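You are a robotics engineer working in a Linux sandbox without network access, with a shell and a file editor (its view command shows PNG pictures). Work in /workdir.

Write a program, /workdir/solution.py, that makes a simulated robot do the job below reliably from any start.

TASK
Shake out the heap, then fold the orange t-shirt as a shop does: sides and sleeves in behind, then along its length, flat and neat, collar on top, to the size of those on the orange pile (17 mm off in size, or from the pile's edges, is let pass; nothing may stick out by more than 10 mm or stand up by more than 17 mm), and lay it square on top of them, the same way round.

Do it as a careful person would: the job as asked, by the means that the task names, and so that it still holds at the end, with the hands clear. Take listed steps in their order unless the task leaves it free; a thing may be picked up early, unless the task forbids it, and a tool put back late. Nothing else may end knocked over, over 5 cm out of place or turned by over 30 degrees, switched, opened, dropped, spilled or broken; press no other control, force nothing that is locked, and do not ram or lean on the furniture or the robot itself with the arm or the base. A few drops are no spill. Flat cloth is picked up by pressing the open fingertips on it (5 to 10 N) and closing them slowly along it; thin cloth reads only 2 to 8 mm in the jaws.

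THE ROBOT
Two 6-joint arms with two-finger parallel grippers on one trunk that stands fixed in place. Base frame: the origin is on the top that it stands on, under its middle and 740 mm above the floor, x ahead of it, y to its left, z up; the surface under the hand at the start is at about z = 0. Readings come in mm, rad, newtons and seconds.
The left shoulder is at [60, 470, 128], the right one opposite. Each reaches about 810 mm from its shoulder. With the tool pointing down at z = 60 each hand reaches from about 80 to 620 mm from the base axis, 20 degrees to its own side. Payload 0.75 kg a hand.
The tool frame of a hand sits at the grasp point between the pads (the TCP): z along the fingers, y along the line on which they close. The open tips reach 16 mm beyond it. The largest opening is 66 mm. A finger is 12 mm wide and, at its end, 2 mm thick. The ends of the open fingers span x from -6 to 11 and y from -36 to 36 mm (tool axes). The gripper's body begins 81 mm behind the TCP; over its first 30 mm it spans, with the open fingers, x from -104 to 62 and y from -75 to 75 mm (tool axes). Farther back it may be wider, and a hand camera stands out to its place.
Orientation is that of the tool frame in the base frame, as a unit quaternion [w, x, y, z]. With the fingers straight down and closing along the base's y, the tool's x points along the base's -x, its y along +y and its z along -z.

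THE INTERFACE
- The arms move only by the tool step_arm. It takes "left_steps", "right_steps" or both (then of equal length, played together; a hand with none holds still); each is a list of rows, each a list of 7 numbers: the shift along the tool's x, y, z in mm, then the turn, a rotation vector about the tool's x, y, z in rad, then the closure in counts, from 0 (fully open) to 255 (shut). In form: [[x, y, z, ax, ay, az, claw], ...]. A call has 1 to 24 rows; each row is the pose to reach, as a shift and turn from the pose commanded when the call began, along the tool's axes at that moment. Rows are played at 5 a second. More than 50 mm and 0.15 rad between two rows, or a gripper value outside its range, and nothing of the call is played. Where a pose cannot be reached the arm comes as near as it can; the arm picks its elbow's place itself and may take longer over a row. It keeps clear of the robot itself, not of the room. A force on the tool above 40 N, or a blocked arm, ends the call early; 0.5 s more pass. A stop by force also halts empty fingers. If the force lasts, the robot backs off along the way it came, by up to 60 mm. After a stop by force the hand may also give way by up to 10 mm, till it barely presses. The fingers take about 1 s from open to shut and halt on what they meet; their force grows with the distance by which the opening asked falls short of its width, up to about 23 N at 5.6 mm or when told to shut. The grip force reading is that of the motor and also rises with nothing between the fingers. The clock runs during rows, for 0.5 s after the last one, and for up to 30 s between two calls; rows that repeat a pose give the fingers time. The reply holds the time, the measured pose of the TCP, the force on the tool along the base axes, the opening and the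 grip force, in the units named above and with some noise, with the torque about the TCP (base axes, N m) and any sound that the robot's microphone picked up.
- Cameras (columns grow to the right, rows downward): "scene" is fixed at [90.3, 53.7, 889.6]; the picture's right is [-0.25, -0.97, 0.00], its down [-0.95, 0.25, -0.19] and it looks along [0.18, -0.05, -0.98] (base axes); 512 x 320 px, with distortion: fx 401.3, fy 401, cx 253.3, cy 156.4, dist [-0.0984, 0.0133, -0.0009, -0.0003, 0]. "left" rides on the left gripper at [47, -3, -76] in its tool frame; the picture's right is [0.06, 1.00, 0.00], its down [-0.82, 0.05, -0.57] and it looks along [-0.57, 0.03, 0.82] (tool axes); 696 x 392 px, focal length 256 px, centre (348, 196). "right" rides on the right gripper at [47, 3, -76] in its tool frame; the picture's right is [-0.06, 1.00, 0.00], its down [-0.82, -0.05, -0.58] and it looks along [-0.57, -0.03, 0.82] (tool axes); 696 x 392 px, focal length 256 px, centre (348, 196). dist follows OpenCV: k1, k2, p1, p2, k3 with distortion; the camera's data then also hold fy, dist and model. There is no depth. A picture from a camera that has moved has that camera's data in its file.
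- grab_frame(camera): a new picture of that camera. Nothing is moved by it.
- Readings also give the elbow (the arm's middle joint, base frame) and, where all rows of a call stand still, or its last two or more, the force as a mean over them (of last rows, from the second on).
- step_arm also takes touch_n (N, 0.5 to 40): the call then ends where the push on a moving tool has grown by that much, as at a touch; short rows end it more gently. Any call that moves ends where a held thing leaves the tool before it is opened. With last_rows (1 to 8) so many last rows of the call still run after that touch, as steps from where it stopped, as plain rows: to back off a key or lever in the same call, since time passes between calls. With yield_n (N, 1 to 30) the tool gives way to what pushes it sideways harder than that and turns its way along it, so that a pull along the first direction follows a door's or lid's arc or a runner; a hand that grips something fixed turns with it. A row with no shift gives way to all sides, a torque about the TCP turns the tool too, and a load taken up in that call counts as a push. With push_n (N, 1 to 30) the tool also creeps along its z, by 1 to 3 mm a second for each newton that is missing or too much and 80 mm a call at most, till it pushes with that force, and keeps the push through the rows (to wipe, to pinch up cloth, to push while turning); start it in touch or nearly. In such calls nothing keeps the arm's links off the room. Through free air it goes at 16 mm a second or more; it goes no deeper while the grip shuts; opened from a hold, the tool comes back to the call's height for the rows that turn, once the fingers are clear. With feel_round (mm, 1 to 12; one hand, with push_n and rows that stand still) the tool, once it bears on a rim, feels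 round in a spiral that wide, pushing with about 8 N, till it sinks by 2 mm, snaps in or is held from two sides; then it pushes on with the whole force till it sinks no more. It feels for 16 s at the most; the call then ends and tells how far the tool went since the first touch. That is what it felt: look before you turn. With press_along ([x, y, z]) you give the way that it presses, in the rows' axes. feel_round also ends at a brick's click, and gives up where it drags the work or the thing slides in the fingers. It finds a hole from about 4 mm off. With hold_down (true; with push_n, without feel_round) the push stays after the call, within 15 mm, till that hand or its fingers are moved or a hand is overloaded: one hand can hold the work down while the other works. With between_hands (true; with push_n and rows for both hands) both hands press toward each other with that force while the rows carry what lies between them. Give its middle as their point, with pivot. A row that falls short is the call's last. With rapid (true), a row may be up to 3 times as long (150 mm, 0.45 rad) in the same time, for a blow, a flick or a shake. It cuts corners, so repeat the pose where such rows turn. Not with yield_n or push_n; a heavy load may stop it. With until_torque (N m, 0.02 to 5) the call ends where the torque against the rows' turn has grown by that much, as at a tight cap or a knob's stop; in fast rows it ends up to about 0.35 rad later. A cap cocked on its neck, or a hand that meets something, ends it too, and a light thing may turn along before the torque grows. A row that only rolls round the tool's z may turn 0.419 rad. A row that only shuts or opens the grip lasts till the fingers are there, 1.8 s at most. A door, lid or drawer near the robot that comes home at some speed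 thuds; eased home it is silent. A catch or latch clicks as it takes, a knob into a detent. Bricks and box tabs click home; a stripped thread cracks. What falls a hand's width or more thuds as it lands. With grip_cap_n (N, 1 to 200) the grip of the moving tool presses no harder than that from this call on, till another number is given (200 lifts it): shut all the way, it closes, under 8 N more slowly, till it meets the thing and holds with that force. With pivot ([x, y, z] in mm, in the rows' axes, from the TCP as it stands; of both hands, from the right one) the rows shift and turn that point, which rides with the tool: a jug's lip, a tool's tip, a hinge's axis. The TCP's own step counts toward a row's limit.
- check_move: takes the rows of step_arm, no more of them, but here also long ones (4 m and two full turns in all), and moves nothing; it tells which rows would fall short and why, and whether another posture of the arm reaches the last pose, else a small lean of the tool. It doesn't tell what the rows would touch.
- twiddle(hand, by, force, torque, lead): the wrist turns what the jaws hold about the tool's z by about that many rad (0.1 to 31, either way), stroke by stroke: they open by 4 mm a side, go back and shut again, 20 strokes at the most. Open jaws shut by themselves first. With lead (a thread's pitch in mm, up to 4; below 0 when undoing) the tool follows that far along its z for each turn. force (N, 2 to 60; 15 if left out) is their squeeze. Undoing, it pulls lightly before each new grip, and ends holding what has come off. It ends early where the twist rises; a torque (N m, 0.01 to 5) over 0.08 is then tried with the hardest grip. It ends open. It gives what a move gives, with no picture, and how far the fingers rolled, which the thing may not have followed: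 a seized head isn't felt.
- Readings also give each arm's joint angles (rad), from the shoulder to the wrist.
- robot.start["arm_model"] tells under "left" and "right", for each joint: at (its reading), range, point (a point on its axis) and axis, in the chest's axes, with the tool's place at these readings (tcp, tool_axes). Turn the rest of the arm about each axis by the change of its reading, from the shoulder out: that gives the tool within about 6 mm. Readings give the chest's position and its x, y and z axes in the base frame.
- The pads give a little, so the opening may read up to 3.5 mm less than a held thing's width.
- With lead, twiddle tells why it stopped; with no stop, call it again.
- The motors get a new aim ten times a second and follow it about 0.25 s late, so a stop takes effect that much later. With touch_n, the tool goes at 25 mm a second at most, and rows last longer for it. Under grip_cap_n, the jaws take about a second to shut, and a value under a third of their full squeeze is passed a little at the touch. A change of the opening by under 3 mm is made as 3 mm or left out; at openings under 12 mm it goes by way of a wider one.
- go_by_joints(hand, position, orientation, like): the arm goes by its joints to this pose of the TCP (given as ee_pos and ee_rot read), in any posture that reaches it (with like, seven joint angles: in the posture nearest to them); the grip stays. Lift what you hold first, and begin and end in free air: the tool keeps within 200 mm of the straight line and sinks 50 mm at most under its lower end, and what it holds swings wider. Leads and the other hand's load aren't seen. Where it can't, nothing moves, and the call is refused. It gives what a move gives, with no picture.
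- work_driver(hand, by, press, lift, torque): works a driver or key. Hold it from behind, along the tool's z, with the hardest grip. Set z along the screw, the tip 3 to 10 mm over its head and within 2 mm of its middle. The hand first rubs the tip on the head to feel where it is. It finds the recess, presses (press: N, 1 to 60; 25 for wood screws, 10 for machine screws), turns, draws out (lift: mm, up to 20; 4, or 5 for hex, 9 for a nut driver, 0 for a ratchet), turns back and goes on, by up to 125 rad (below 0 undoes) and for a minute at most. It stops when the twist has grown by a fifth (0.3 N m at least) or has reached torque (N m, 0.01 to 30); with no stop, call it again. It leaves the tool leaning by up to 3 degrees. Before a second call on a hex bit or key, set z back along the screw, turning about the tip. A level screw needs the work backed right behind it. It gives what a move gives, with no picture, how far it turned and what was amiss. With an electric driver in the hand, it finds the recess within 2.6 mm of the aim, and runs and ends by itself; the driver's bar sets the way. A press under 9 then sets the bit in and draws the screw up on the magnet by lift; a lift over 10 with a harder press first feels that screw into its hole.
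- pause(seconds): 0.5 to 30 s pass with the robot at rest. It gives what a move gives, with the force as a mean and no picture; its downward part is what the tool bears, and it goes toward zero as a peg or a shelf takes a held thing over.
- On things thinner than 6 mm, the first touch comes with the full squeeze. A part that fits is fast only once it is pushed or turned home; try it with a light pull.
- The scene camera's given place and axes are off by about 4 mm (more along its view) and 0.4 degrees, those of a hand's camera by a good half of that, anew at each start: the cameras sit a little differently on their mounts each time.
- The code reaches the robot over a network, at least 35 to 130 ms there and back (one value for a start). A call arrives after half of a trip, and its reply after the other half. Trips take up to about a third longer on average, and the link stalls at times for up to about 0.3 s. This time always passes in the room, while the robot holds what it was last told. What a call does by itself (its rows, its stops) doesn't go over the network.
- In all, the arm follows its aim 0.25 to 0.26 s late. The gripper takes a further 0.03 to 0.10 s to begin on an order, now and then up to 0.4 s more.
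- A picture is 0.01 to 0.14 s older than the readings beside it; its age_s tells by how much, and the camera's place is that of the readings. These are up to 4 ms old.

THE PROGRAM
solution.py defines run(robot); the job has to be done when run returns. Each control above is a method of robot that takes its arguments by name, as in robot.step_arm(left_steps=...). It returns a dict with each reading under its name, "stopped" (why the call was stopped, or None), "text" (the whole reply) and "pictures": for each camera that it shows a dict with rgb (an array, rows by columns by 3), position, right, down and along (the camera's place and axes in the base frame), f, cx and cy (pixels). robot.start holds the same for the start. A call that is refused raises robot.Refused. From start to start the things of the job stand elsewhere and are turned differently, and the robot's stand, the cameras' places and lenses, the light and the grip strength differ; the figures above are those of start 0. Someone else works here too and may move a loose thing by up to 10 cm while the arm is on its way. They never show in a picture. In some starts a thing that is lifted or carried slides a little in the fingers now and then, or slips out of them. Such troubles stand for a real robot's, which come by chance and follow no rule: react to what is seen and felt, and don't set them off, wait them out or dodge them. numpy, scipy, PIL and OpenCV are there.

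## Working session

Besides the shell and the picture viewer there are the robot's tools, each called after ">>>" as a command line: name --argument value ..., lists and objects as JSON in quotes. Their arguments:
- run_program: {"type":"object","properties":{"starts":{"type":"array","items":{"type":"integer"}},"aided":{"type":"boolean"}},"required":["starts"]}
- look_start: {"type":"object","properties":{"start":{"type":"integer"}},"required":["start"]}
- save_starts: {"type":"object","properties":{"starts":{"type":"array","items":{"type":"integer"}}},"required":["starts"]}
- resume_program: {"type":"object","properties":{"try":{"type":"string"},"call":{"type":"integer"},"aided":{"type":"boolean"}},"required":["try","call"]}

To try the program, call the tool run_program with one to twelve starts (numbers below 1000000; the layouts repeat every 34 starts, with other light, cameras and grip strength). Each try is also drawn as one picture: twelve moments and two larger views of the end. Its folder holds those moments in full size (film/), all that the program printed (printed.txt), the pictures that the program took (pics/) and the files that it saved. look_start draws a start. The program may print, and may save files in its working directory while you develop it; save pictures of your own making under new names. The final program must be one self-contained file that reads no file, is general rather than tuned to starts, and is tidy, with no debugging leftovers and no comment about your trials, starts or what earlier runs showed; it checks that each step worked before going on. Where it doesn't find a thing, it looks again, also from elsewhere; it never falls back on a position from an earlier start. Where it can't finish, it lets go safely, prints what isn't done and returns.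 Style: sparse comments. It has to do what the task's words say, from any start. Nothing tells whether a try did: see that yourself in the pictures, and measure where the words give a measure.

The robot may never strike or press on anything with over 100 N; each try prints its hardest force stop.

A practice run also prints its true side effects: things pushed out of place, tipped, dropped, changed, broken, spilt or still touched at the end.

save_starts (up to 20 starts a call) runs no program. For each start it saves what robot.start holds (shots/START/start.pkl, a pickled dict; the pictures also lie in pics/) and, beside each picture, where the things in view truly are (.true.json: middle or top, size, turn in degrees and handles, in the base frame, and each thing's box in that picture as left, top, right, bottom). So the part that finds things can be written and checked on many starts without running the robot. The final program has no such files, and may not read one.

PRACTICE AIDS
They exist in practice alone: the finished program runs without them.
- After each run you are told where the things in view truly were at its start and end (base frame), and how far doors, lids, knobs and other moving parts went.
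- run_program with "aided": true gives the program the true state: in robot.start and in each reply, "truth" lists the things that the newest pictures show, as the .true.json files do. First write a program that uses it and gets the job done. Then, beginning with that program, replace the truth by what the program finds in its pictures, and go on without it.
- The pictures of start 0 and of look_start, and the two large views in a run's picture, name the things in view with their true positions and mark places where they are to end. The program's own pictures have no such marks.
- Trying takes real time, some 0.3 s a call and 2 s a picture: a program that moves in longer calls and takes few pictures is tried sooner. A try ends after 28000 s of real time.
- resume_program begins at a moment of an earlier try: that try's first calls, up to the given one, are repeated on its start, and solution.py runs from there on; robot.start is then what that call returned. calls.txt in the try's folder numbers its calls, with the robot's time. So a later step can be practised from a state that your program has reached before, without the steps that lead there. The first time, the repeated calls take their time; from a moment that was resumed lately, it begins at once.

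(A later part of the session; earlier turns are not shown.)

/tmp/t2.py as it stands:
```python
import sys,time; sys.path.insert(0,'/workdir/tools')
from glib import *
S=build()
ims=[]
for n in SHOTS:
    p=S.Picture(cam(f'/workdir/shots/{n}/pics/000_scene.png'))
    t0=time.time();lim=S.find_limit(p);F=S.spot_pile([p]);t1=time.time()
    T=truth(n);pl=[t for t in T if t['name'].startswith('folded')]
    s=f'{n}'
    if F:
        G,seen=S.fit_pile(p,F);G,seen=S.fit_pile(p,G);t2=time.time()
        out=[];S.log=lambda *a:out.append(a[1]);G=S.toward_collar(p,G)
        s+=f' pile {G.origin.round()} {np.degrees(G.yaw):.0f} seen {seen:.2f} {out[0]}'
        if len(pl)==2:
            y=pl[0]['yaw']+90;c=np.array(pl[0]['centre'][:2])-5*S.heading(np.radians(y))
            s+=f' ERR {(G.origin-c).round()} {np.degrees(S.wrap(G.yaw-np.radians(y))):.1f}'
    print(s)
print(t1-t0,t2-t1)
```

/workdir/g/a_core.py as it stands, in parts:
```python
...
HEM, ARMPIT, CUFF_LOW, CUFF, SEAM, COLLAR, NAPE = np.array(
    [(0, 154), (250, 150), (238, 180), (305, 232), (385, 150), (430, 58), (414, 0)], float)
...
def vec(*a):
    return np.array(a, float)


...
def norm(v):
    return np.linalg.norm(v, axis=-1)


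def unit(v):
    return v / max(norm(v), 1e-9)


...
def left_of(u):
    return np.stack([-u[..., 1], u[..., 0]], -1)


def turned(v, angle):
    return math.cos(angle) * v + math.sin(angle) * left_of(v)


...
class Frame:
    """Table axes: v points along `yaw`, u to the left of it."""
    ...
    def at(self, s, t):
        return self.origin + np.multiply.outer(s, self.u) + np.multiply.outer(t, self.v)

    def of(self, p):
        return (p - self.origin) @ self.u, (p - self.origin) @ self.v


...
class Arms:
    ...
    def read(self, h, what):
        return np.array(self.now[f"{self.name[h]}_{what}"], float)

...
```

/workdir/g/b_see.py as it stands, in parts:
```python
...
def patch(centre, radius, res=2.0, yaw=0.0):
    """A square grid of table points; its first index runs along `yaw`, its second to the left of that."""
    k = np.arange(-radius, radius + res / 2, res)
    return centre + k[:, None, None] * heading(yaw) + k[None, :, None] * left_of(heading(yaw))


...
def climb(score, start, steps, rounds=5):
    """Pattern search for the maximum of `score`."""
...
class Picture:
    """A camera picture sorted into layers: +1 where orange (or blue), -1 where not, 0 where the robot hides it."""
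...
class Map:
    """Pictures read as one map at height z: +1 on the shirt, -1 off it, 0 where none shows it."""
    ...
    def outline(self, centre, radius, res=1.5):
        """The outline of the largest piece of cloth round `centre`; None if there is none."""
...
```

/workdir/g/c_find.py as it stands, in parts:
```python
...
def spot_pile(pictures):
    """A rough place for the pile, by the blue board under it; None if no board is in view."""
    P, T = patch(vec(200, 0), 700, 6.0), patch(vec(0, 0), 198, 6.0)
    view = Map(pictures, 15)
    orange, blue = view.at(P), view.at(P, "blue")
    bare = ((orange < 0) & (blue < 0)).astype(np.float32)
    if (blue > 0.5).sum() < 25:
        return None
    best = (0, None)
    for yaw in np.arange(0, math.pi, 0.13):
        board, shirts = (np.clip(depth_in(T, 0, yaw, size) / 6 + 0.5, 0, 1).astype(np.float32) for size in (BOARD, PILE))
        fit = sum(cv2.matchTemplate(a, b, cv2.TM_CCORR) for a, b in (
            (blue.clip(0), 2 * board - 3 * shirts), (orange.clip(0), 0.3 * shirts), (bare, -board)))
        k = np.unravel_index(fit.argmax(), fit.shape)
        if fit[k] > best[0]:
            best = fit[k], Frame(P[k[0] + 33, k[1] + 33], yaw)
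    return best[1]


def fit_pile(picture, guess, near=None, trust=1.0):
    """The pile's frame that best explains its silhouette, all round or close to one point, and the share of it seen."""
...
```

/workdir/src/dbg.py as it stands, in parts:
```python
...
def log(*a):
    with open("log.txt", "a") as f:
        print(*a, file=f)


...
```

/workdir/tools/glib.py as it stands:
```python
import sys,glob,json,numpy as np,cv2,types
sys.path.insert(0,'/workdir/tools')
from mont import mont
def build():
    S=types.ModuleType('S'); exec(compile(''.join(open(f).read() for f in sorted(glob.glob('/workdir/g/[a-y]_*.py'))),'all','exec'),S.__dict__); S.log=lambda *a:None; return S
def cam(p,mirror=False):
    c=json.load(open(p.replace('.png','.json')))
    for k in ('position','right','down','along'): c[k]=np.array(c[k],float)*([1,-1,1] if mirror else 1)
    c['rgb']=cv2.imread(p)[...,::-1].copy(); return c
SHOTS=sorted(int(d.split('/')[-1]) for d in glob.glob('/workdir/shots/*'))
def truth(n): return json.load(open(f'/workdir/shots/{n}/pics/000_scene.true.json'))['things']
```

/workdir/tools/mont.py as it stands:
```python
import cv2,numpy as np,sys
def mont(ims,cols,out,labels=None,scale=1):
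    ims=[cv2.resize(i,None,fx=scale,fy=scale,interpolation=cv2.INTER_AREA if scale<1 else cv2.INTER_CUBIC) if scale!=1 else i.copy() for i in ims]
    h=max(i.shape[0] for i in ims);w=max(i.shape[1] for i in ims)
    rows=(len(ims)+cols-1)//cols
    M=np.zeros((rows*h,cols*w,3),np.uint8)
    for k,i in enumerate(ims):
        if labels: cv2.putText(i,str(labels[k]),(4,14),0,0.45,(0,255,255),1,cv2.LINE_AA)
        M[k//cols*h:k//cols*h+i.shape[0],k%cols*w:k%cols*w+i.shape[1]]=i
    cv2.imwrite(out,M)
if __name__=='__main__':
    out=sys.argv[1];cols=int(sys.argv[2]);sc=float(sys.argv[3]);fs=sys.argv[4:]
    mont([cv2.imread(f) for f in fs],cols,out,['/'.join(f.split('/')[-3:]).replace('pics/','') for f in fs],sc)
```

View /workdir/view/a.png

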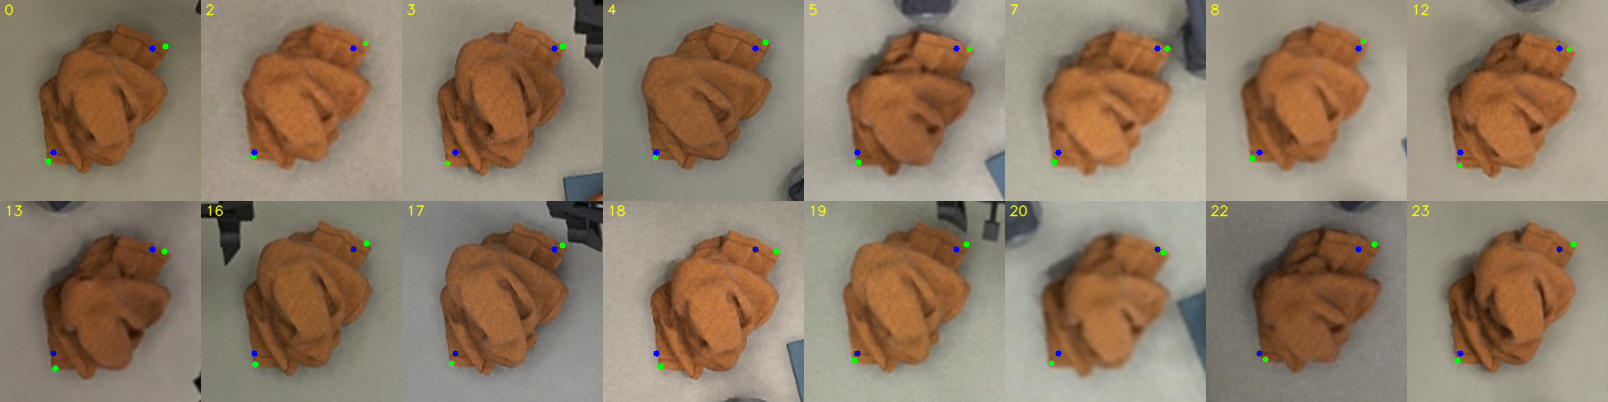

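```bash
cd /workdir && python - <<'E'
s=open('g/c_find.py').read()
s=s.replace('''        fit = sum(cv2.matchTemplate(a, b, cv2.TM_CCORR) for a, b in (
            (blue.clip(0), 2 * board - 3 * shirts), (orange.clip(0), 0.3 * shirts), (bare, -board)))
''','''        rim, middle, wrong = (cv2.matchTemplate(a, b, cv2.TM_CCORR) for a, b in (
            (blue.clip(0), 2 * board - 3 * shirts), (orange.clip(0), shirts), (bare, board)))
        fit = np.minimum(rim + 0.3 * middle, 4 * np.minimum(rim, middle)) - wrong
''')
s+='''

def corner(view, tip, radius=32):
    """The middle of the cloth round a corner of its outline."""
    P = patch(tip, radius)
    P = P[(view.at(P) > 0) & (norm(P - tip) < radius)]
    return P.mean(0) if len(P) else tip


def fit_shirt(view, guess):
    """The frame (origin in the middle of the hem) that fits the shirt's far half, and how well, up to 1."""
    line = np.array([(0, 0), HEM, ARMPIT, CUFF_LOW, CUFF, SEAM, COLLAR])
    marks, signs = [], []
    for a, b, weight in zip(line, line[1:], (0.7, 1, 0.3, 0.3, 0.5, 1)):
        along = a + np.arange(0, 1, 6 / norm(b - a))[:, None] * (b - a)
        for off in (-26, -14, -5, 5, 14, 26):
            marks.append(along + off * left_of(unit(b - a)))
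            signs.append(np.full(len(along), -weight * np.sign(off)))
    marks, signs = np.concatenate(marks), np.concatenate(signs)
    middle = guess.at(200, 120)

    def frame(x):
        return Frame(middle + x[:2] + turned(guess.origin - middle, x[2] / 200), guess.yaw + x[2] / 200)

    def score(x):
        return view.at(frame(x).at(*marks.T)) @ signs / abs(signs).sum()

    starts = sorted(itertools.product(range(-100, 101, 25), range(-100, 101, 25), range(-120, 121, 30)), key=lambda x: -score(vec(*x)))
    x, fit = max((climb(score, x, (10, 10, 10), 4) for x in starts[:4]), key=lambda o: o[1])
    return frame(x), fit


def collar_point(outline, F, t):
    """The point of the collar that stands out most, looked for about `t` from the frame's axis."""
    s, across = F.of(outline)
    return outline[np.argmax(np.where(abs(across - t) < 32, s + 0.05 * across, -1e9))]


def neckline(view, point, F):
    """How clearly the deep neckline of the shirt's front runs from the collar's far point."""
    best = 0.0
    for skew, depth in itertools.product((-0.15, 0, 0.15), (56, 64, 72)):
        G = Frame(point, F.yaw + skew)
        r, a = np.meshgrid(np.linspace(0.65, 1.4, 26), np.linspace(0.4, 1.15, 16))
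        P = G.at(-depth * r * np.sin(a), 56 * (r * np.cos(a) - 1))
        light = cv2.blur(view.at(P, "light"), (3, 3))
        for k in range(9, 16):
            dip = np.minimum(light[:, k - 7:k - 3].max(1), light[:, k + 4:k + 8].max(1)) - light[:, k]
            best = max(best, np.percentile(dip, 25))
    return best
'''
open('g/c_find.py','w').write(s)
E
cat >> tools/glib.py <<'E'
def tagged(d):
    L=open(d+'/log.txt').read().split('\n');tags=['start']+[l[3:].strip() for l in L if l.startswith('==')]
    return dict(zip(tags,sorted(glob.glob(d+'/pics/*_scene.png'))))
E
cat > /tmp/t5.py <<'E'
import sys,time; sys.path.insert(0,'/workdir/tools')
from glib import *
S=build()
ims=[];lab=[]
for d in sorted(glob.glob('/workdir/runs/013_*'),key=lambda d:int(d.split('start')[-1])):
    T=tagged(d);o=d[-8:]
    for tag,g in (('flat',S.Frame((320,-55),0)),('fold 1',S.Frame((330,-85),0))):
        p=S.Picture(cam(T[tag]));pile=S.fit_pile(p,S.spot_pile([p]))[0];m=S.Map([p],4,pile)
        t0=time.time();F,fit=S.fit_shirt(m,g);t1=time.time()
        C=m.outline(F.at(215,0),330);N=S.collar_point(C,F,58)
        o+=f' | {tag} {F.origin.round()} {F.yaw:.2f} fit {fit:.2f} N {np.round(F.of(N))} neck {S.neckline(m,N,F):.3f}'
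    print(o)
print(t1-t0)
E
python /tmp/t5.py; python /tmp/t2.py | grep -E '^(5|13|14|15|20|25|27|34|35) '
```

```text
_start60 | flat [301. -75.] -0.09 fit 0.85 N [419.  38.] neck 0.037 | fold 1 [319. -86.] 0.01 fit 0.90 N [432.  46.] neck 0.003
_start94 | flat [294. -77.] -0.08 fit 0.88 N [429.  41.] neck 0.022 | fold 1 [309. -79.] 0.01 fit 0.93 N [434.  43.] neck 0.009
start128 | flat [283. -55.] -0.01 fit 0.75 N [418.  69.] neck 0.049 | fold 1 [322. -71.] 0.09 fit 0.87 N [429.  34.] neck 0.000
start162 | flat [303. -63.] -0.10 fit 0.79 N [427.  36.] neck 0.029 | fold 1 [379. -59.] 0.34 fit 0.66 N [438.  27.] neck 0.000
start196 | flat [290. -54.] -0.09 fit 0.83 N [414.  53.] neck 0.039 | fold 1 [321. -81.] 0.01 fit 0.91 N [435.  42.] neck 0.000
start230 | flat [280. -74.] -0.11 fit 0.87 N [430.  47.] neck 0.002 | fold 1 [305. -77.] 0.03 fit 0.94 N [436.  48.] neck 0.004
start264 | flat [299. -65.] -0.07 fit 0.81 N [404.  37.] neck 0.047 | fold 1 [306. -87.] -0.03 fit 0.87 N [436.  58.] neck 0.000
start298 | flat [309. -58.] 0.00 fit 0.77 N [418.  62.] neck 0.021 | fold 1 [318. -83.] 0.04 fit 0.85 N [430.  34.] neck 0.000
start332 | flat [293. -73.] -0.11 fit 0.85 N [421.  37.] neck 0.025 | fold 1 [328. -84.] 0.03 fit 0.90 N [434.  44.] neck 0.005
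start366 | flat [285. -72.] -0.08 fit 0.89 N [427.  49.] neck 0.012 | fold 1 [320. -73.] 0.05 fit 0.90 N [432.  39.] neck 0.000
start400 | flat [292. -60.] -0.07 fit 0.75 N [405.  71.] neck 0.043 | fold 1 [325. -93.] 0.03 fit 0.87 N [425.  65.] neck 0.000
start434 | flat [295. -60.] -0.06 fit 0.82 N [398.  89.] neck 0.068 | fold 1 [ 310. -100.] -0.08 fit 0.80 N [432.  61.] neck 0.028
0.28378868103027344
5 pile [342. 242.] -155 seen 0.79 [0.0084, 0.0159] ERR [-3.  4.] -1.1
13 pile [-272.  494.] 74 seen 0.00 [0.015, 0.015] ERR [-601.  226.] -116.5
14 pile [586. 464.] 74 seen 0.00 [0.015, 0.015] ERR [401. 710.] 66.5
15 pile [266. 194.] -164 seen 1.00 [0.0079, 0.0224] ERR [9. 2.] -0.6
20 pile [357. 300.] 1 seen 0.91 [0.0197, 0.0182] ERR [ 1. -9.] 179.3
25 pile [ -96. -219.] 5 seen 0.26 [0.015, 0.015]
27 pile [ -73. -234.] 177 seen 0.29 [0.015, 0.015]
34 pile [  85. -254.] 174 seen 0.15 [0.015, 0.015] ERR [-9.  3.] 178.7
35 pile [346. 299.] 159 seen 0.92 [0.0197, 0.0165] ERR [-4.  3.] -2.2
```

```bash
cd /workdir; ls; ls g tools src; wc -l g/*.py src/*.py; cat g/a_core.py
```

```text
g
pics
runs
shots
solution.py
src
start0
tools
view
g:
a_core.py
b_see.py
c_find.py

src:
base.py
base6.py
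dbg.py
exp1.py
exp2.py
exp3.py
exp4.py
exp5.py
exp6.py
exp7.py
grip.py
grip6.py
ids.py
moves.py
moves6.py
probe1.py
vision.py

tools:
brief.py
fake.py
fake2.py
geo.py
glib.py
grid.py
kp.py
lagfit.py
lib.py
mkids.py
mont.py
pnp.py
seq.py
   203 g/a_core.py
   133 g/b_see.py
   127 g/c_find.py
   177 src/base.py
   176 src/base6.py
    29 src/dbg.py
    41 src/exp1.py
    69 src/exp2.py
    42 src/exp3.py
    34 src/exp4.py
   256 src/exp5.py
   335 src/exp6.py
   351 src/exp7.py
    74 src/grip.py
    82 src/grip6.py
     7 src/ids.py
    55 src/moves.py
    76 src/moves6.py
    30 src/probe1.py
    70 src/vision.py
  2367 total
"""Shakes out a t-shirt, folds it as a shop does and lays it on the pile. Lengths in mm, angles in rad."""
import itertools
import math
import re

import cv2
import numpy as np
from scipy.spatial.transform import Rotation

HANDS = ("left", "right")
SHOULDER = {"left": np.array([60.0, 470.0, 128.0]), "right": np.array([60.0, -470.0, 128.0])}
MAST_TOP = np.array([-140.0, 0.0, 680.0])
X, Y = np.eye(2)
DOWN = np.diag([-1.0, 1.0, -1.0])
OPEN, SHUT = 0, 255
TIP = 16.0

# Landmarks of the flat shirt as (from the hem, from the centre line).
HEM, ARMPIT, CUFF_LOW, CUFF, SEAM, COLLAR, NAPE = np.array(
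    [(0, 154), (250, 150), (238, 180), (305, 232), (385, 150), (430, 58), (414, 0)], float)
# Length and width of a folded shirt, of the pile's outline without the collar's points, and of the board under it.
FOLDED, PILE, BOARD = np.array([(229, 189), (219, 187), (280, 230)], float)
PILE_TOP = 50.0


class Failed(Exception):
    pass


def vec(*a):
    return np.array(a, float)


def xyz(p, z):
    return vec(p[0], p[1], z)


def norm(v):
    return np.linalg.norm(v, axis=-1)


def unit(v):
    return v / max(norm(v), 1e-9)


def wrap(a):
    return (a + math.pi) % (2 * math.pi) - math.pi


def heading(a):
    return np.stack([np.cos(a), np.sin(a)], -1)


def angle_of(v):
    return np.arctan2(v[..., 1], v[..., 0])


def left_of(u):
    return np.stack([-u[..., 1], u[..., 0]], -1)


def turned(v, angle):
    return math.cos(angle) * v + math.sin(angle) * left_of(v)


def counts(width):
    return SHUT * (1 - width / 66)


def spin(axes, *angles):
    angles = np.stack(np.broadcast_arrays(*angles), -1)
    return Rotation.from_euler(axes, angles).as_matrix()


def tool(yaw, pitch=0.0):
    """Tool axes facing `yaw`, jaws closing across it, the fingers swung forward by `pitch`."""
    return spin("ZY", yaw, -pitch) @ DOWN


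def edge_tool(yaw, facing, lean, pitch=0.0):
    """Jaws closing along `yaw`, the fingers leaning that way; facing +1 faces to the right of it."""
    return spin("ZY", yaw, -lean) @ tool(-facing * math.pi / 2, pitch)


def swung(R, toward, angle):
    """The tool axes R with the fingers swung toward a level direction."""
    return Rotation.from_rotvec(angle * vec(toward[1], -toward[0], 0)).as_matrix() @ R


def turn_between(a, b):
    return Rotation.from_matrix(a.T @ b).as_rotvec()


class Frame:
    """Table axes: v points along `yaw`, u to the left of it."""

    def __init__(self, origin, yaw):
        self.origin, self.yaw = np.asarray(origin, float), yaw
        self.v = heading(yaw)
        self.u = left_of(self.v)

    def at(self, s, t):
        return self.origin + np.multiply.outer(s, self.u) + np.multiply.outer(t, self.v)

    def of(self, p):
        return (p - self.origin) @ self.u, (p - self.origin) @ self.v


class Pose:
    """Where the fingertips are, the tool's axes and the closure."""

    def __init__(self, tip, R, grip=SHUT):
        self.tip, self.R, self.grip = np.array(tip, float), np.array(R, float), grip

    def but(self, by=(0, 0, 0), grip=None):
        return Pose(self.tip + by, self.R, self.grip if grip is None else grip)

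    def toward(self, other, t):
        R = self.R @ Rotation.from_rotvec(t * turn_between(self.R, other.R)).as_matrix()
        return Pose(self.tip + t * (other.tip - self.tip), R, self.grip + t * (other.grip - self.grip))

    @property
    def tcp(self):
        return self.tip - TIP * self.R[:, 2]


class Arms:
    """Base-frame motion on top of step_arm. When mirrored, left and right swap in all that is read and sent."""

    def __init__(self, robot):
        self.robot, self.now = robot, robot.start
        self.flip, self.name = vec(1, 1, 1), {h: h for h in HANDS}
        self.cmd = {h: self.measured(h, OPEN if self.opening(h) > 30 else SHUT) for h in HANDS}

    def mirror(self):
        m = vec(1, -1, 1)
        other = dict(zip(HANDS, HANDS[::-1]))
        self.flip, self.name = self.flip * m, {h: self.name[other[h]] for h in HANDS}
        self.cmd = {other[h]: Pose(P.tip * m, P.R * np.outer(m, m), P.grip) for h, P in self.cmd.items()}

    def read(self, h, what):
        return np.array(self.now[f"{self.name[h]}_{what}"], float)

    def measured(self, h, grip=SHUT):
        R = Rotation.from_quat(np.roll(self.read(h, "ee_rot"), -1)).as_matrix() * np.outer(self.flip, self.flip)
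        return Pose(self.read(h, "ee_pos") * self.flip + TIP * R[:, 2], R, grip)

    def tip(self, h):
        return self.measured(h).tip

    def force(self, h):
        return self.read(h, "force") * self.flip

    def opening(self, h):
        return float(self.read(h, "opening"))

    def picture(self, camera):
        camera = self.name.get(camera, camera)
        cam = dict(self.robot.grab_frame(camera=camera)["pictures"][camera])
        return {**cam, **{k: np.array(cam[k], float) * self.flip for k in ("position", "right", "down", "along")}}

    def rows(self, legs, step, turn):
        """Cuts legs ({hand: Pose}, with an optional least row count "n") into rows."""
        hands = [h for h in HANDS if any(h in leg for leg in legs)]
        at, rows = {h: self.cmd[h] for h in hands}, []
        for leg in legs:
            to = {h: leg.get(h, at[h]) for h in hands}
            n = max([leg.get("n", 1)] + [math.ceil(max(
                norm(to[h].tcp - at[h].tcp) / step, norm(turn_between(at[h].R, to[h].R)) / turn) - 1e-6) for h in hands])
            rows += [{h: at[h].toward(to[h], (k + 1) / n) for h in hands} for k in range(n)]
            at = to
        return rows

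    def go(self, *legs, **options):
        """Plays the legs; False if the arms were stopped or fell short."""
        step, turn = (135, 0.4) if options.get("rapid") else (44, 0.135)
        rows = [{h: within_reach(h, P) for h, P in row.items()} for row in self.rows(legs, step, turn)]
        rows = self.rows(rows, step + 4, turn + 0.01)
        return all(self.play(rows[k:k + 24], **options) for k in range(0, len(rows), 24))

    def play(self, rows, **options):
        steps = {}
        for h in rows[0]:
            c = self.cmd[h]
            steps[self.name[h] + "_steps"] = [
                [*map(float, c.R.T @ (r[h].tcp - c.tcp) * self.flip),
                 *map(float, turn_between(c.R, r[h].R) * self.flip * self.flip[1]), int(round(r[h].grip))] for r in rows]
        way = options.get("press_along", vec(0, 0, 1))
        if "press_along" in options:
            options["press_along"] = [float(v) for v in way * self.flip]
        self.now = self.robot.step_arm(**steps, **options)
        stopped, text = self.now["stopped"], self.now["text"]
        short = [int(k) for k in re.findall(r"out of reach[^\n]*?row (\d+)", text)]
        for h in rows[0]:
            last = rows[min(short) - 1 if short else -1][h]
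            if stopped or self.name[h] + " hand out of reach" in text:
                last = self.measured(h, last.grip)
            elif "push_n" in options:
                down = last.R @ way
                last = last.but(by=down * (self.tip(h)[2] - 9 - last.tip[2]) / down[2])
            self.cmd[h] = last
        trace(self, rows, options)  # DEBUG
        return not (stopped or short)
```

```bash
cd /workdir; cat g/b_see.py g/c_find.py
```

```text
def project(cam, P):
    P = P - cam["position"]
    z = np.maximum(P @ cam["along"], 1e-3)
    x, y = P @ cam["right"] / z, P @ cam["down"] / z
    if cam.get("dist") is not None:
        k1, k2, p1, p2, k3 = cam["dist"]
        r2 = np.minimum(x * x + y * y, 2.0)
        g = 1 + r2 * (k1 + r2 * (k2 + r2 * k3))
        x, y = x * g + 2 * p1 * x * y + p2 * (r2 + 2 * x * x), y * g + p1 * (r2 + 2 * y * y) + 2 * p2 * x * y
    return np.stack([cam["f"] * x + cam["cx"], cam.get("fy", cam["f"]) * y + cam["cy"]], -1)


def patch(centre, radius, res=2.0, yaw=0.0):
    """A square grid of table points; its first index runs along `yaw`, its second to the left of that."""
    k = np.arange(-radius, radius + res / 2, res)
    return centre + k[:, None, None] * heading(yaw) + k[None, :, None] * left_of(heading(yaw))


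def depth_in(P, centre, yaw, size):
    """How far points lie inside a rectangle; negative outside it."""
    d = heading(yaw)
    a, b = size[0] / 2 - abs((P - centre) @ d), size[1] / 2 - abs((P - centre) @ left_of(d))
    return np.where((a < 0) & (b < 0), -np.hypot(a, b), np.minimum(a, b))


def climb(score, start, steps, rounds=5):
    """Pattern search for the maximum of `score`."""
    x, best = np.array(start, float), score(np.array(start, float))
    for steps in np.multiply.outer(0.5 ** np.arange(rounds), np.diag(steps)):
        for _ in range(12):
            value, y = max(((score(x + s), x + s) for s in (*steps, *-steps)), key=lambda o: o[0])
            if value <= best:
                break
            best, x = value, y
    return x, best


class Picture:
    """A camera picture sorted into layers: +1 where orange (or blue), -1 where not, 0 where the robot hides it."""

    def __init__(self, cam):
        self.cam = cam
        rgb = cv2.GaussianBlur(cam["rgb"].astype(np.float32), (0, 0), 0.7) + 3
        warm, bright = np.log(rgb[..., 0] / rgb[..., 2]), rgb.max(-1)
        light = np.percentile(bright, 85)
        plain = (bright > 0.45 * light) & (warm > -0.25) & (warm < 0.5)
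        warm -= np.median(warm[plain]) if plain.sum() > 500 else 0.1
        orange, blue = np.clip((warm - 0.45) / 0.25, -1, 1), np.clip((-warm - 0.25) / 0.12, -1, 1)
        dark = (bright < 0.36 * light) & (orange < 0.5) & ((blue < 0.5) | (bright < 0.2 * light))
        dark = cv2.dilate(cv2.morphologyEx(dark.astype(np.uint8), cv2.MORPH_OPEN, np.ones((3, 3))), np.ones((5, 5)))
        seen = 1 - dark.astype(np.float32)
        self.layers = {"orange": orange * seen, "blue": blue * seen, "seen": seen, "light": np.log(rgb[..., 0])}

    def at(self, P, z, layer="orange"):
        uv = project(self.cam, np.concatenate([P, np.full(P.shape[:-1] + (1,), z)], -1)).clip(-9, 9999).astype(np.float32)
        uv = uv.reshape(-1, P.shape[-2] if P.ndim > 1 else 1, 2)
        return cv2.remap(self.layers[layer], uv, None, cv2.INTER_LINEAR).reshape(P.shape[:-1])

    def lifted(self, P, z, to):
        """Where the sight lines to points at height z pass the height `to`."""
        eye = self.cam["position"]
        return eye[:2] + (P - eye[:2]) * (eye[2] - to) / (eye[2] - z)


class Map:
    """Pictures read as one map at height z: +1 on the shirt, -1 off it, 0 where none shows it."""

    def __init__(self, pictures, z=4.0, pile=None):
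        self.pictures, self.z, self.pile = list(pictures), z, pile

    def at(self, P, layer="orange"):
        found, unseen = np.zeros(P.shape[:-1], np.float32), np.ones(P.shape[:-1], bool)
        for picture in self.pictures:
            value, seen = picture.at(P, self.z, layer), picture.at(P, self.z, "seen") > 0.99
            if self.pile and layer == "orange":
                size = (self.pile.origin, self.pile.yaw, PILE + 30)
                value[np.maximum(depth_in(P, *size), depth_in(picture.lifted(P, self.z, PILE_TOP), *size)) > 0] = -1
            found[unseen & seen] = value[unseen & seen]
            unseen &= ~seen
        return found

    def shows(self, P):
        return self.at(P, "seen") > 0.5

    def rim(self, inside, out, far=120):
        """Where the cloth ends on the way from `inside` along `out`; None if that is not seen."""
        s = self.at(inside + np.arange(0, far, 1.0)[:, None] * out)
        off = np.flatnonzero(np.convolve(s < -0.3, np.ones(6), "valid") == 6)
        on = np.flatnonzero(s[:off[0]] > 0.2) if len(off) else []
        if not len(on) or off[0] - on[-1] > 8:
            return None
        return inside + (on[-1] + off[0]) / 2 * out

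    def edge(self, inside, out, half, far=120):
        """A straight piece of outline as (point, outward normal), sought across +-half; None if not seen."""
        along = left_of(out)
        found = [self.rim(inside + s * along, out, far) for s in np.linspace(-half, half, 21)]
        found = np.array([p - inside for p in found if p is not None]).reshape(-1, 2)
        if len(found) < 8:
            return None
        s, d = found @ along, found @ out
        i, j = np.triu_indices(len(s), 3)
        slope = np.median((d[j] - d[i]) / (s[j] - s[i]))
        return inside + np.median(d - slope * s) * out, unit(out - slope * along)

    def outline(self, centre, radius, res=1.5):
        """The outline of the largest piece of cloth round `centre`; None if there is none."""
        mask = cv2.morphologyEx((self.at(patch(centre, radius, res)) > 0).astype(np.uint8), cv2.MORPH_OPEN, np.ones((3, 3)))
        largest = max(cv2.findContours(mask, cv2.RETR_EXTERNAL, cv2.CHAIN_APPROX_NONE)[0], key=cv2.contourArea, default=None)
        if largest is None or cv2.contourArea(largest) * res**2 < 2500:
            return None
        return largest[:, 0, ::-1] * res - radius + centre


def meet(a, b):
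    return np.linalg.solve(np.array([a[1], b[1]]), [a[0] @ a[1], b[0] @ b[1]])


def shift_between(wide, close, centre, guess, reach=34, radius=70):
    """How far from its place in `wide` the outline round `centre` lies in `close`."""
    near = patch(centre, radius)
    known = (wide.at(near) * np.exp(-norm(near - centre) ** 2 / (2 * 36.0**2))).astype(np.float32)
    shifts, best = patch(vec(0, 0), reach), (-np.inf, guess)
    for yaw in (0, -0.05, 0.05, -0.1, 0.1):
        seen = close.at(patch(centre + guess, radius + reach, yaw=yaw))
        fit = cv2.matchTemplate(seen, known, cv2.TM_CCORR) - cv2.matchTemplate(abs(seen), abs(known), cv2.TM_CCORR)
        fit = fit / (abs(known).sum() + 1) - 2e-5 * norm(shifts) ** 2 - 0.6 * yaw**2
        k = np.unravel_index(fit.argmax(), fit.shape)
        if fit[k] > best[0]:
            best = fit[k], guess + turned(shifts[k], yaw)
    return best[1]


def find_limit(picture):
    """How far ahead the table reaches and whether a wall stands there; None if that is not seen."""
    xs = np.arange(400, 800, 2.0)
    P = np.stack(np.meshgrid(xs, np.arange(-420, 420, 6.0), indexing="ij"), -1)
    bare = (picture.at(P, 0) < -0.99) & (picture.at(P, 0, "blue") < -0.5)
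    slope = np.diff(picture.at(P, 0, "light"), axis=0)
    light = np.cumsum([np.median(s[m]) if m.sum() > 5 else 0 for s, m in zip(slope, bare[1:] & bare[:-1])])
    fallen = np.flatnonzero(light[:-18] - light[18:] > 0.15)
    if not len(fallen):
        return None
    k = fallen[0] + 18
    low = k + np.argmin(light[k:k + 12])
    if light[k - 6] - light[k] > 0.12 and light[low:low + 12].max() - light[low] < 0.06:
        return xs[k], False
    return xs[low], True


def spot_pile(pictures):
    """A rough place for the pile, by the blue board under it; None if no board is in view."""
    P, T = patch(vec(200, 0), 700, 6.0), patch(vec(0, 0), 198, 6.0)
    view = Map(pictures, 15)
    orange, blue = view.at(P), view.at(P, "blue")
    bare = ((orange < 0) & (blue < 0)).astype(np.float32)
    if (blue > 0.5).sum() < 25:
        return None
    best = (0, None)
    for yaw in np.arange(0, math.pi, 0.13):
        board, shirts = (np.clip(depth_in(T, 0, yaw, size) / 6 + 0.5, 0, 1).astype(np.float32) for size in (BOARD, PILE))
        rim, middle, wrong = (cv2.matchTemplate(a, b, cv2.TM_CCORR) for a, b in (
            (blue.clip(0), 2 * board - 3 * shirts), (orange.clip(0), shirts), (bare, board)))
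        fit = np.minimum(rim + 0.3 * middle, 4 * np.minimum(rim, middle)) - wrong
        k = np.unravel_index(fit.argmax(), fit.shape)
        if fit[k] > best[0]:
            best = fit[k], Frame(P[k[0] + 33, k[1] + 33], yaw)
    return best[1]


def fit_pile(picture, guess, near=None, trust=1.0):
    """The pile's frame that best explains its silhouette, all round or close to one point, and the share of it seen."""
    P = patch(guess.origin, 200, 2.5) if near is None else patch(near, 110, 2.0)
    P = P[abs(depth_in(picture.lifted(P, 30, 30), guess.origin, guess.yaw, PILE)) < 60]
    weight = 1.0 if near is None else np.exp(-norm(P - near) ** 2 / (2 * 55.0**2))
    seen, levels = picture.at(P[None], 30)[0] * weight, [picture.lifted(P, 30, z) for z in (19, 41)]
    pivot = guess.origin if near is None else near

    def frame(x):
        return Frame(pivot + x[:2] + turned(guess.origin - pivot, x[2] / 100), guess.yaw + x[2] / 100)

    def score(x):
        F = frame(x)
        depth = np.maximum(*(depth_in(Q, F.origin, F.yaw, PILE) for Q in levels))
        return seen @ np.clip(depth / 4, -1, 1) - 0.02 * trust * (x * x) @ (1, 1, 3)

    F = frame(climb(score, (0, 0, 0), (8, 8, 6))[0])
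    rim = abs(depth_in(P, F.origin, F.yaw, PILE)) < 12
    return F, float((picture.at(P[None], 30, "seen")[0][rim] > 0.5).mean()) if rim.any() else 0.0


def toward_collar(picture, pile):
    """The pile's frame with v toward the collar, which is the end that shows dark lines."""
    lines = []
    for F in (pile, Frame(pile.origin, wrap(pile.yaw + math.pi))):
        P = patch(F.at(0, 60), 36, 1.5, F.yaw)
        light = picture.at(P, PILE_TOP, "light")
        light = cv2.GaussianBlur(light, (0, 0), 1.5) - cv2.GaussianBlur(light, (0, 0), 5)
        cloth = cv2.erode(picture.at(P, PILE_TOP), np.ones((17, 17))) > 0.5
        lines.append((light[cloth].std() if cloth.mean() > 0.2 else 0.015, F))
    log("collar lines", [round(float(v), 4) for v, _ in lines])  # DEBUG
    return max(lines, key=lambda o: o[0])[1]


def farthest_ends(outline):
    hull = cv2.convexHull(outline.astype(np.float32))[:, 0].astype(float)
    i, j = np.unravel_index(norm(hull[:, None] - hull).argmax(), (len(hull),) * 2)
    return hull[i], hull[j]


def corner(view, tip, radius=32):
    """The middle of the cloth round a corner of its outline."""
    P = patch(tip, radius)
    P = P[(view.at(P) > 0) & (norm(P - tip) < radius)]
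    return P.mean(0) if len(P) else tip


def fit_shirt(view, guess):
    """The frame (origin in the middle of the hem) that fits the shirt's far half, and how well, up to 1."""
    line = np.array([(0, 0), HEM, ARMPIT, CUFF_LOW, CUFF, SEAM, COLLAR])
    marks, signs = [], []
    for a, b, weight in zip(line, line[1:], (0.7, 1, 0.3, 0.3, 0.5, 1)):
        along = a + np.arange(0, 1, 6 / norm(b - a))[:, None] * (b - a)
        for off in (-26, -14, -5, 5, 14, 26):
            marks.append(along + off * left_of(unit(b - a)))
            signs.append(np.full(len(along), -weight * np.sign(off)))
    marks, signs = np.concatenate(marks), np.concatenate(signs)
    middle = guess.at(200, 120)

    def frame(x):
        return Frame(middle + x[:2] + turned(guess.origin - middle, x[2] / 200), guess.yaw + x[2] / 200)

    def score(x):
        return view.at(frame(x).at(*marks.T)) @ signs / abs(signs).sum()

    starts = sorted(itertools.product(range(-100, 101, 25), range(-100, 101, 25), range(-120, 121, 30)), key=lambda x: -score(vec(*x)))
    x, fit = max((climb(score, x, (10, 10, 10), 4) for x in starts[:4]), key=lambda o: o[1])
    return frame(x), fit


def collar_point(outline, F, t):
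    """The point of the collar that stands out most, looked for about `t` from the frame's axis."""
    s, across = F.of(outline)
    return outline[np.argmax(np.where(abs(across - t) < 32, s + 0.05 * across, -1e9))]


def neckline(view, point, F):
    """How clearly the deep neckline of the shirt's front runs from the collar's far point."""
    best = 0.0
    for skew, depth in itertools.product((-0.15, 0, 0.15), (56, 64, 72)):
        G = Frame(point, F.yaw + skew)
        r, a = np.meshgrid(np.linspace(0.65, 1.4, 26), np.linspace(0.4, 1.15, 16))
        P = G.at(-depth * r * np.sin(a), 56 * (r * np.cos(a) - 1))
        light = cv2.blur(view.at(P, "light"), (3, 3))
        for k in range(9, 16):
            dip = np.minimum(light[:, k - 7:k - 3].max(1), light[:, k + 4:k + 8].max(1)) - light[:, k]
            best = max(best, np.percentile(dip, 25))
    return best
```

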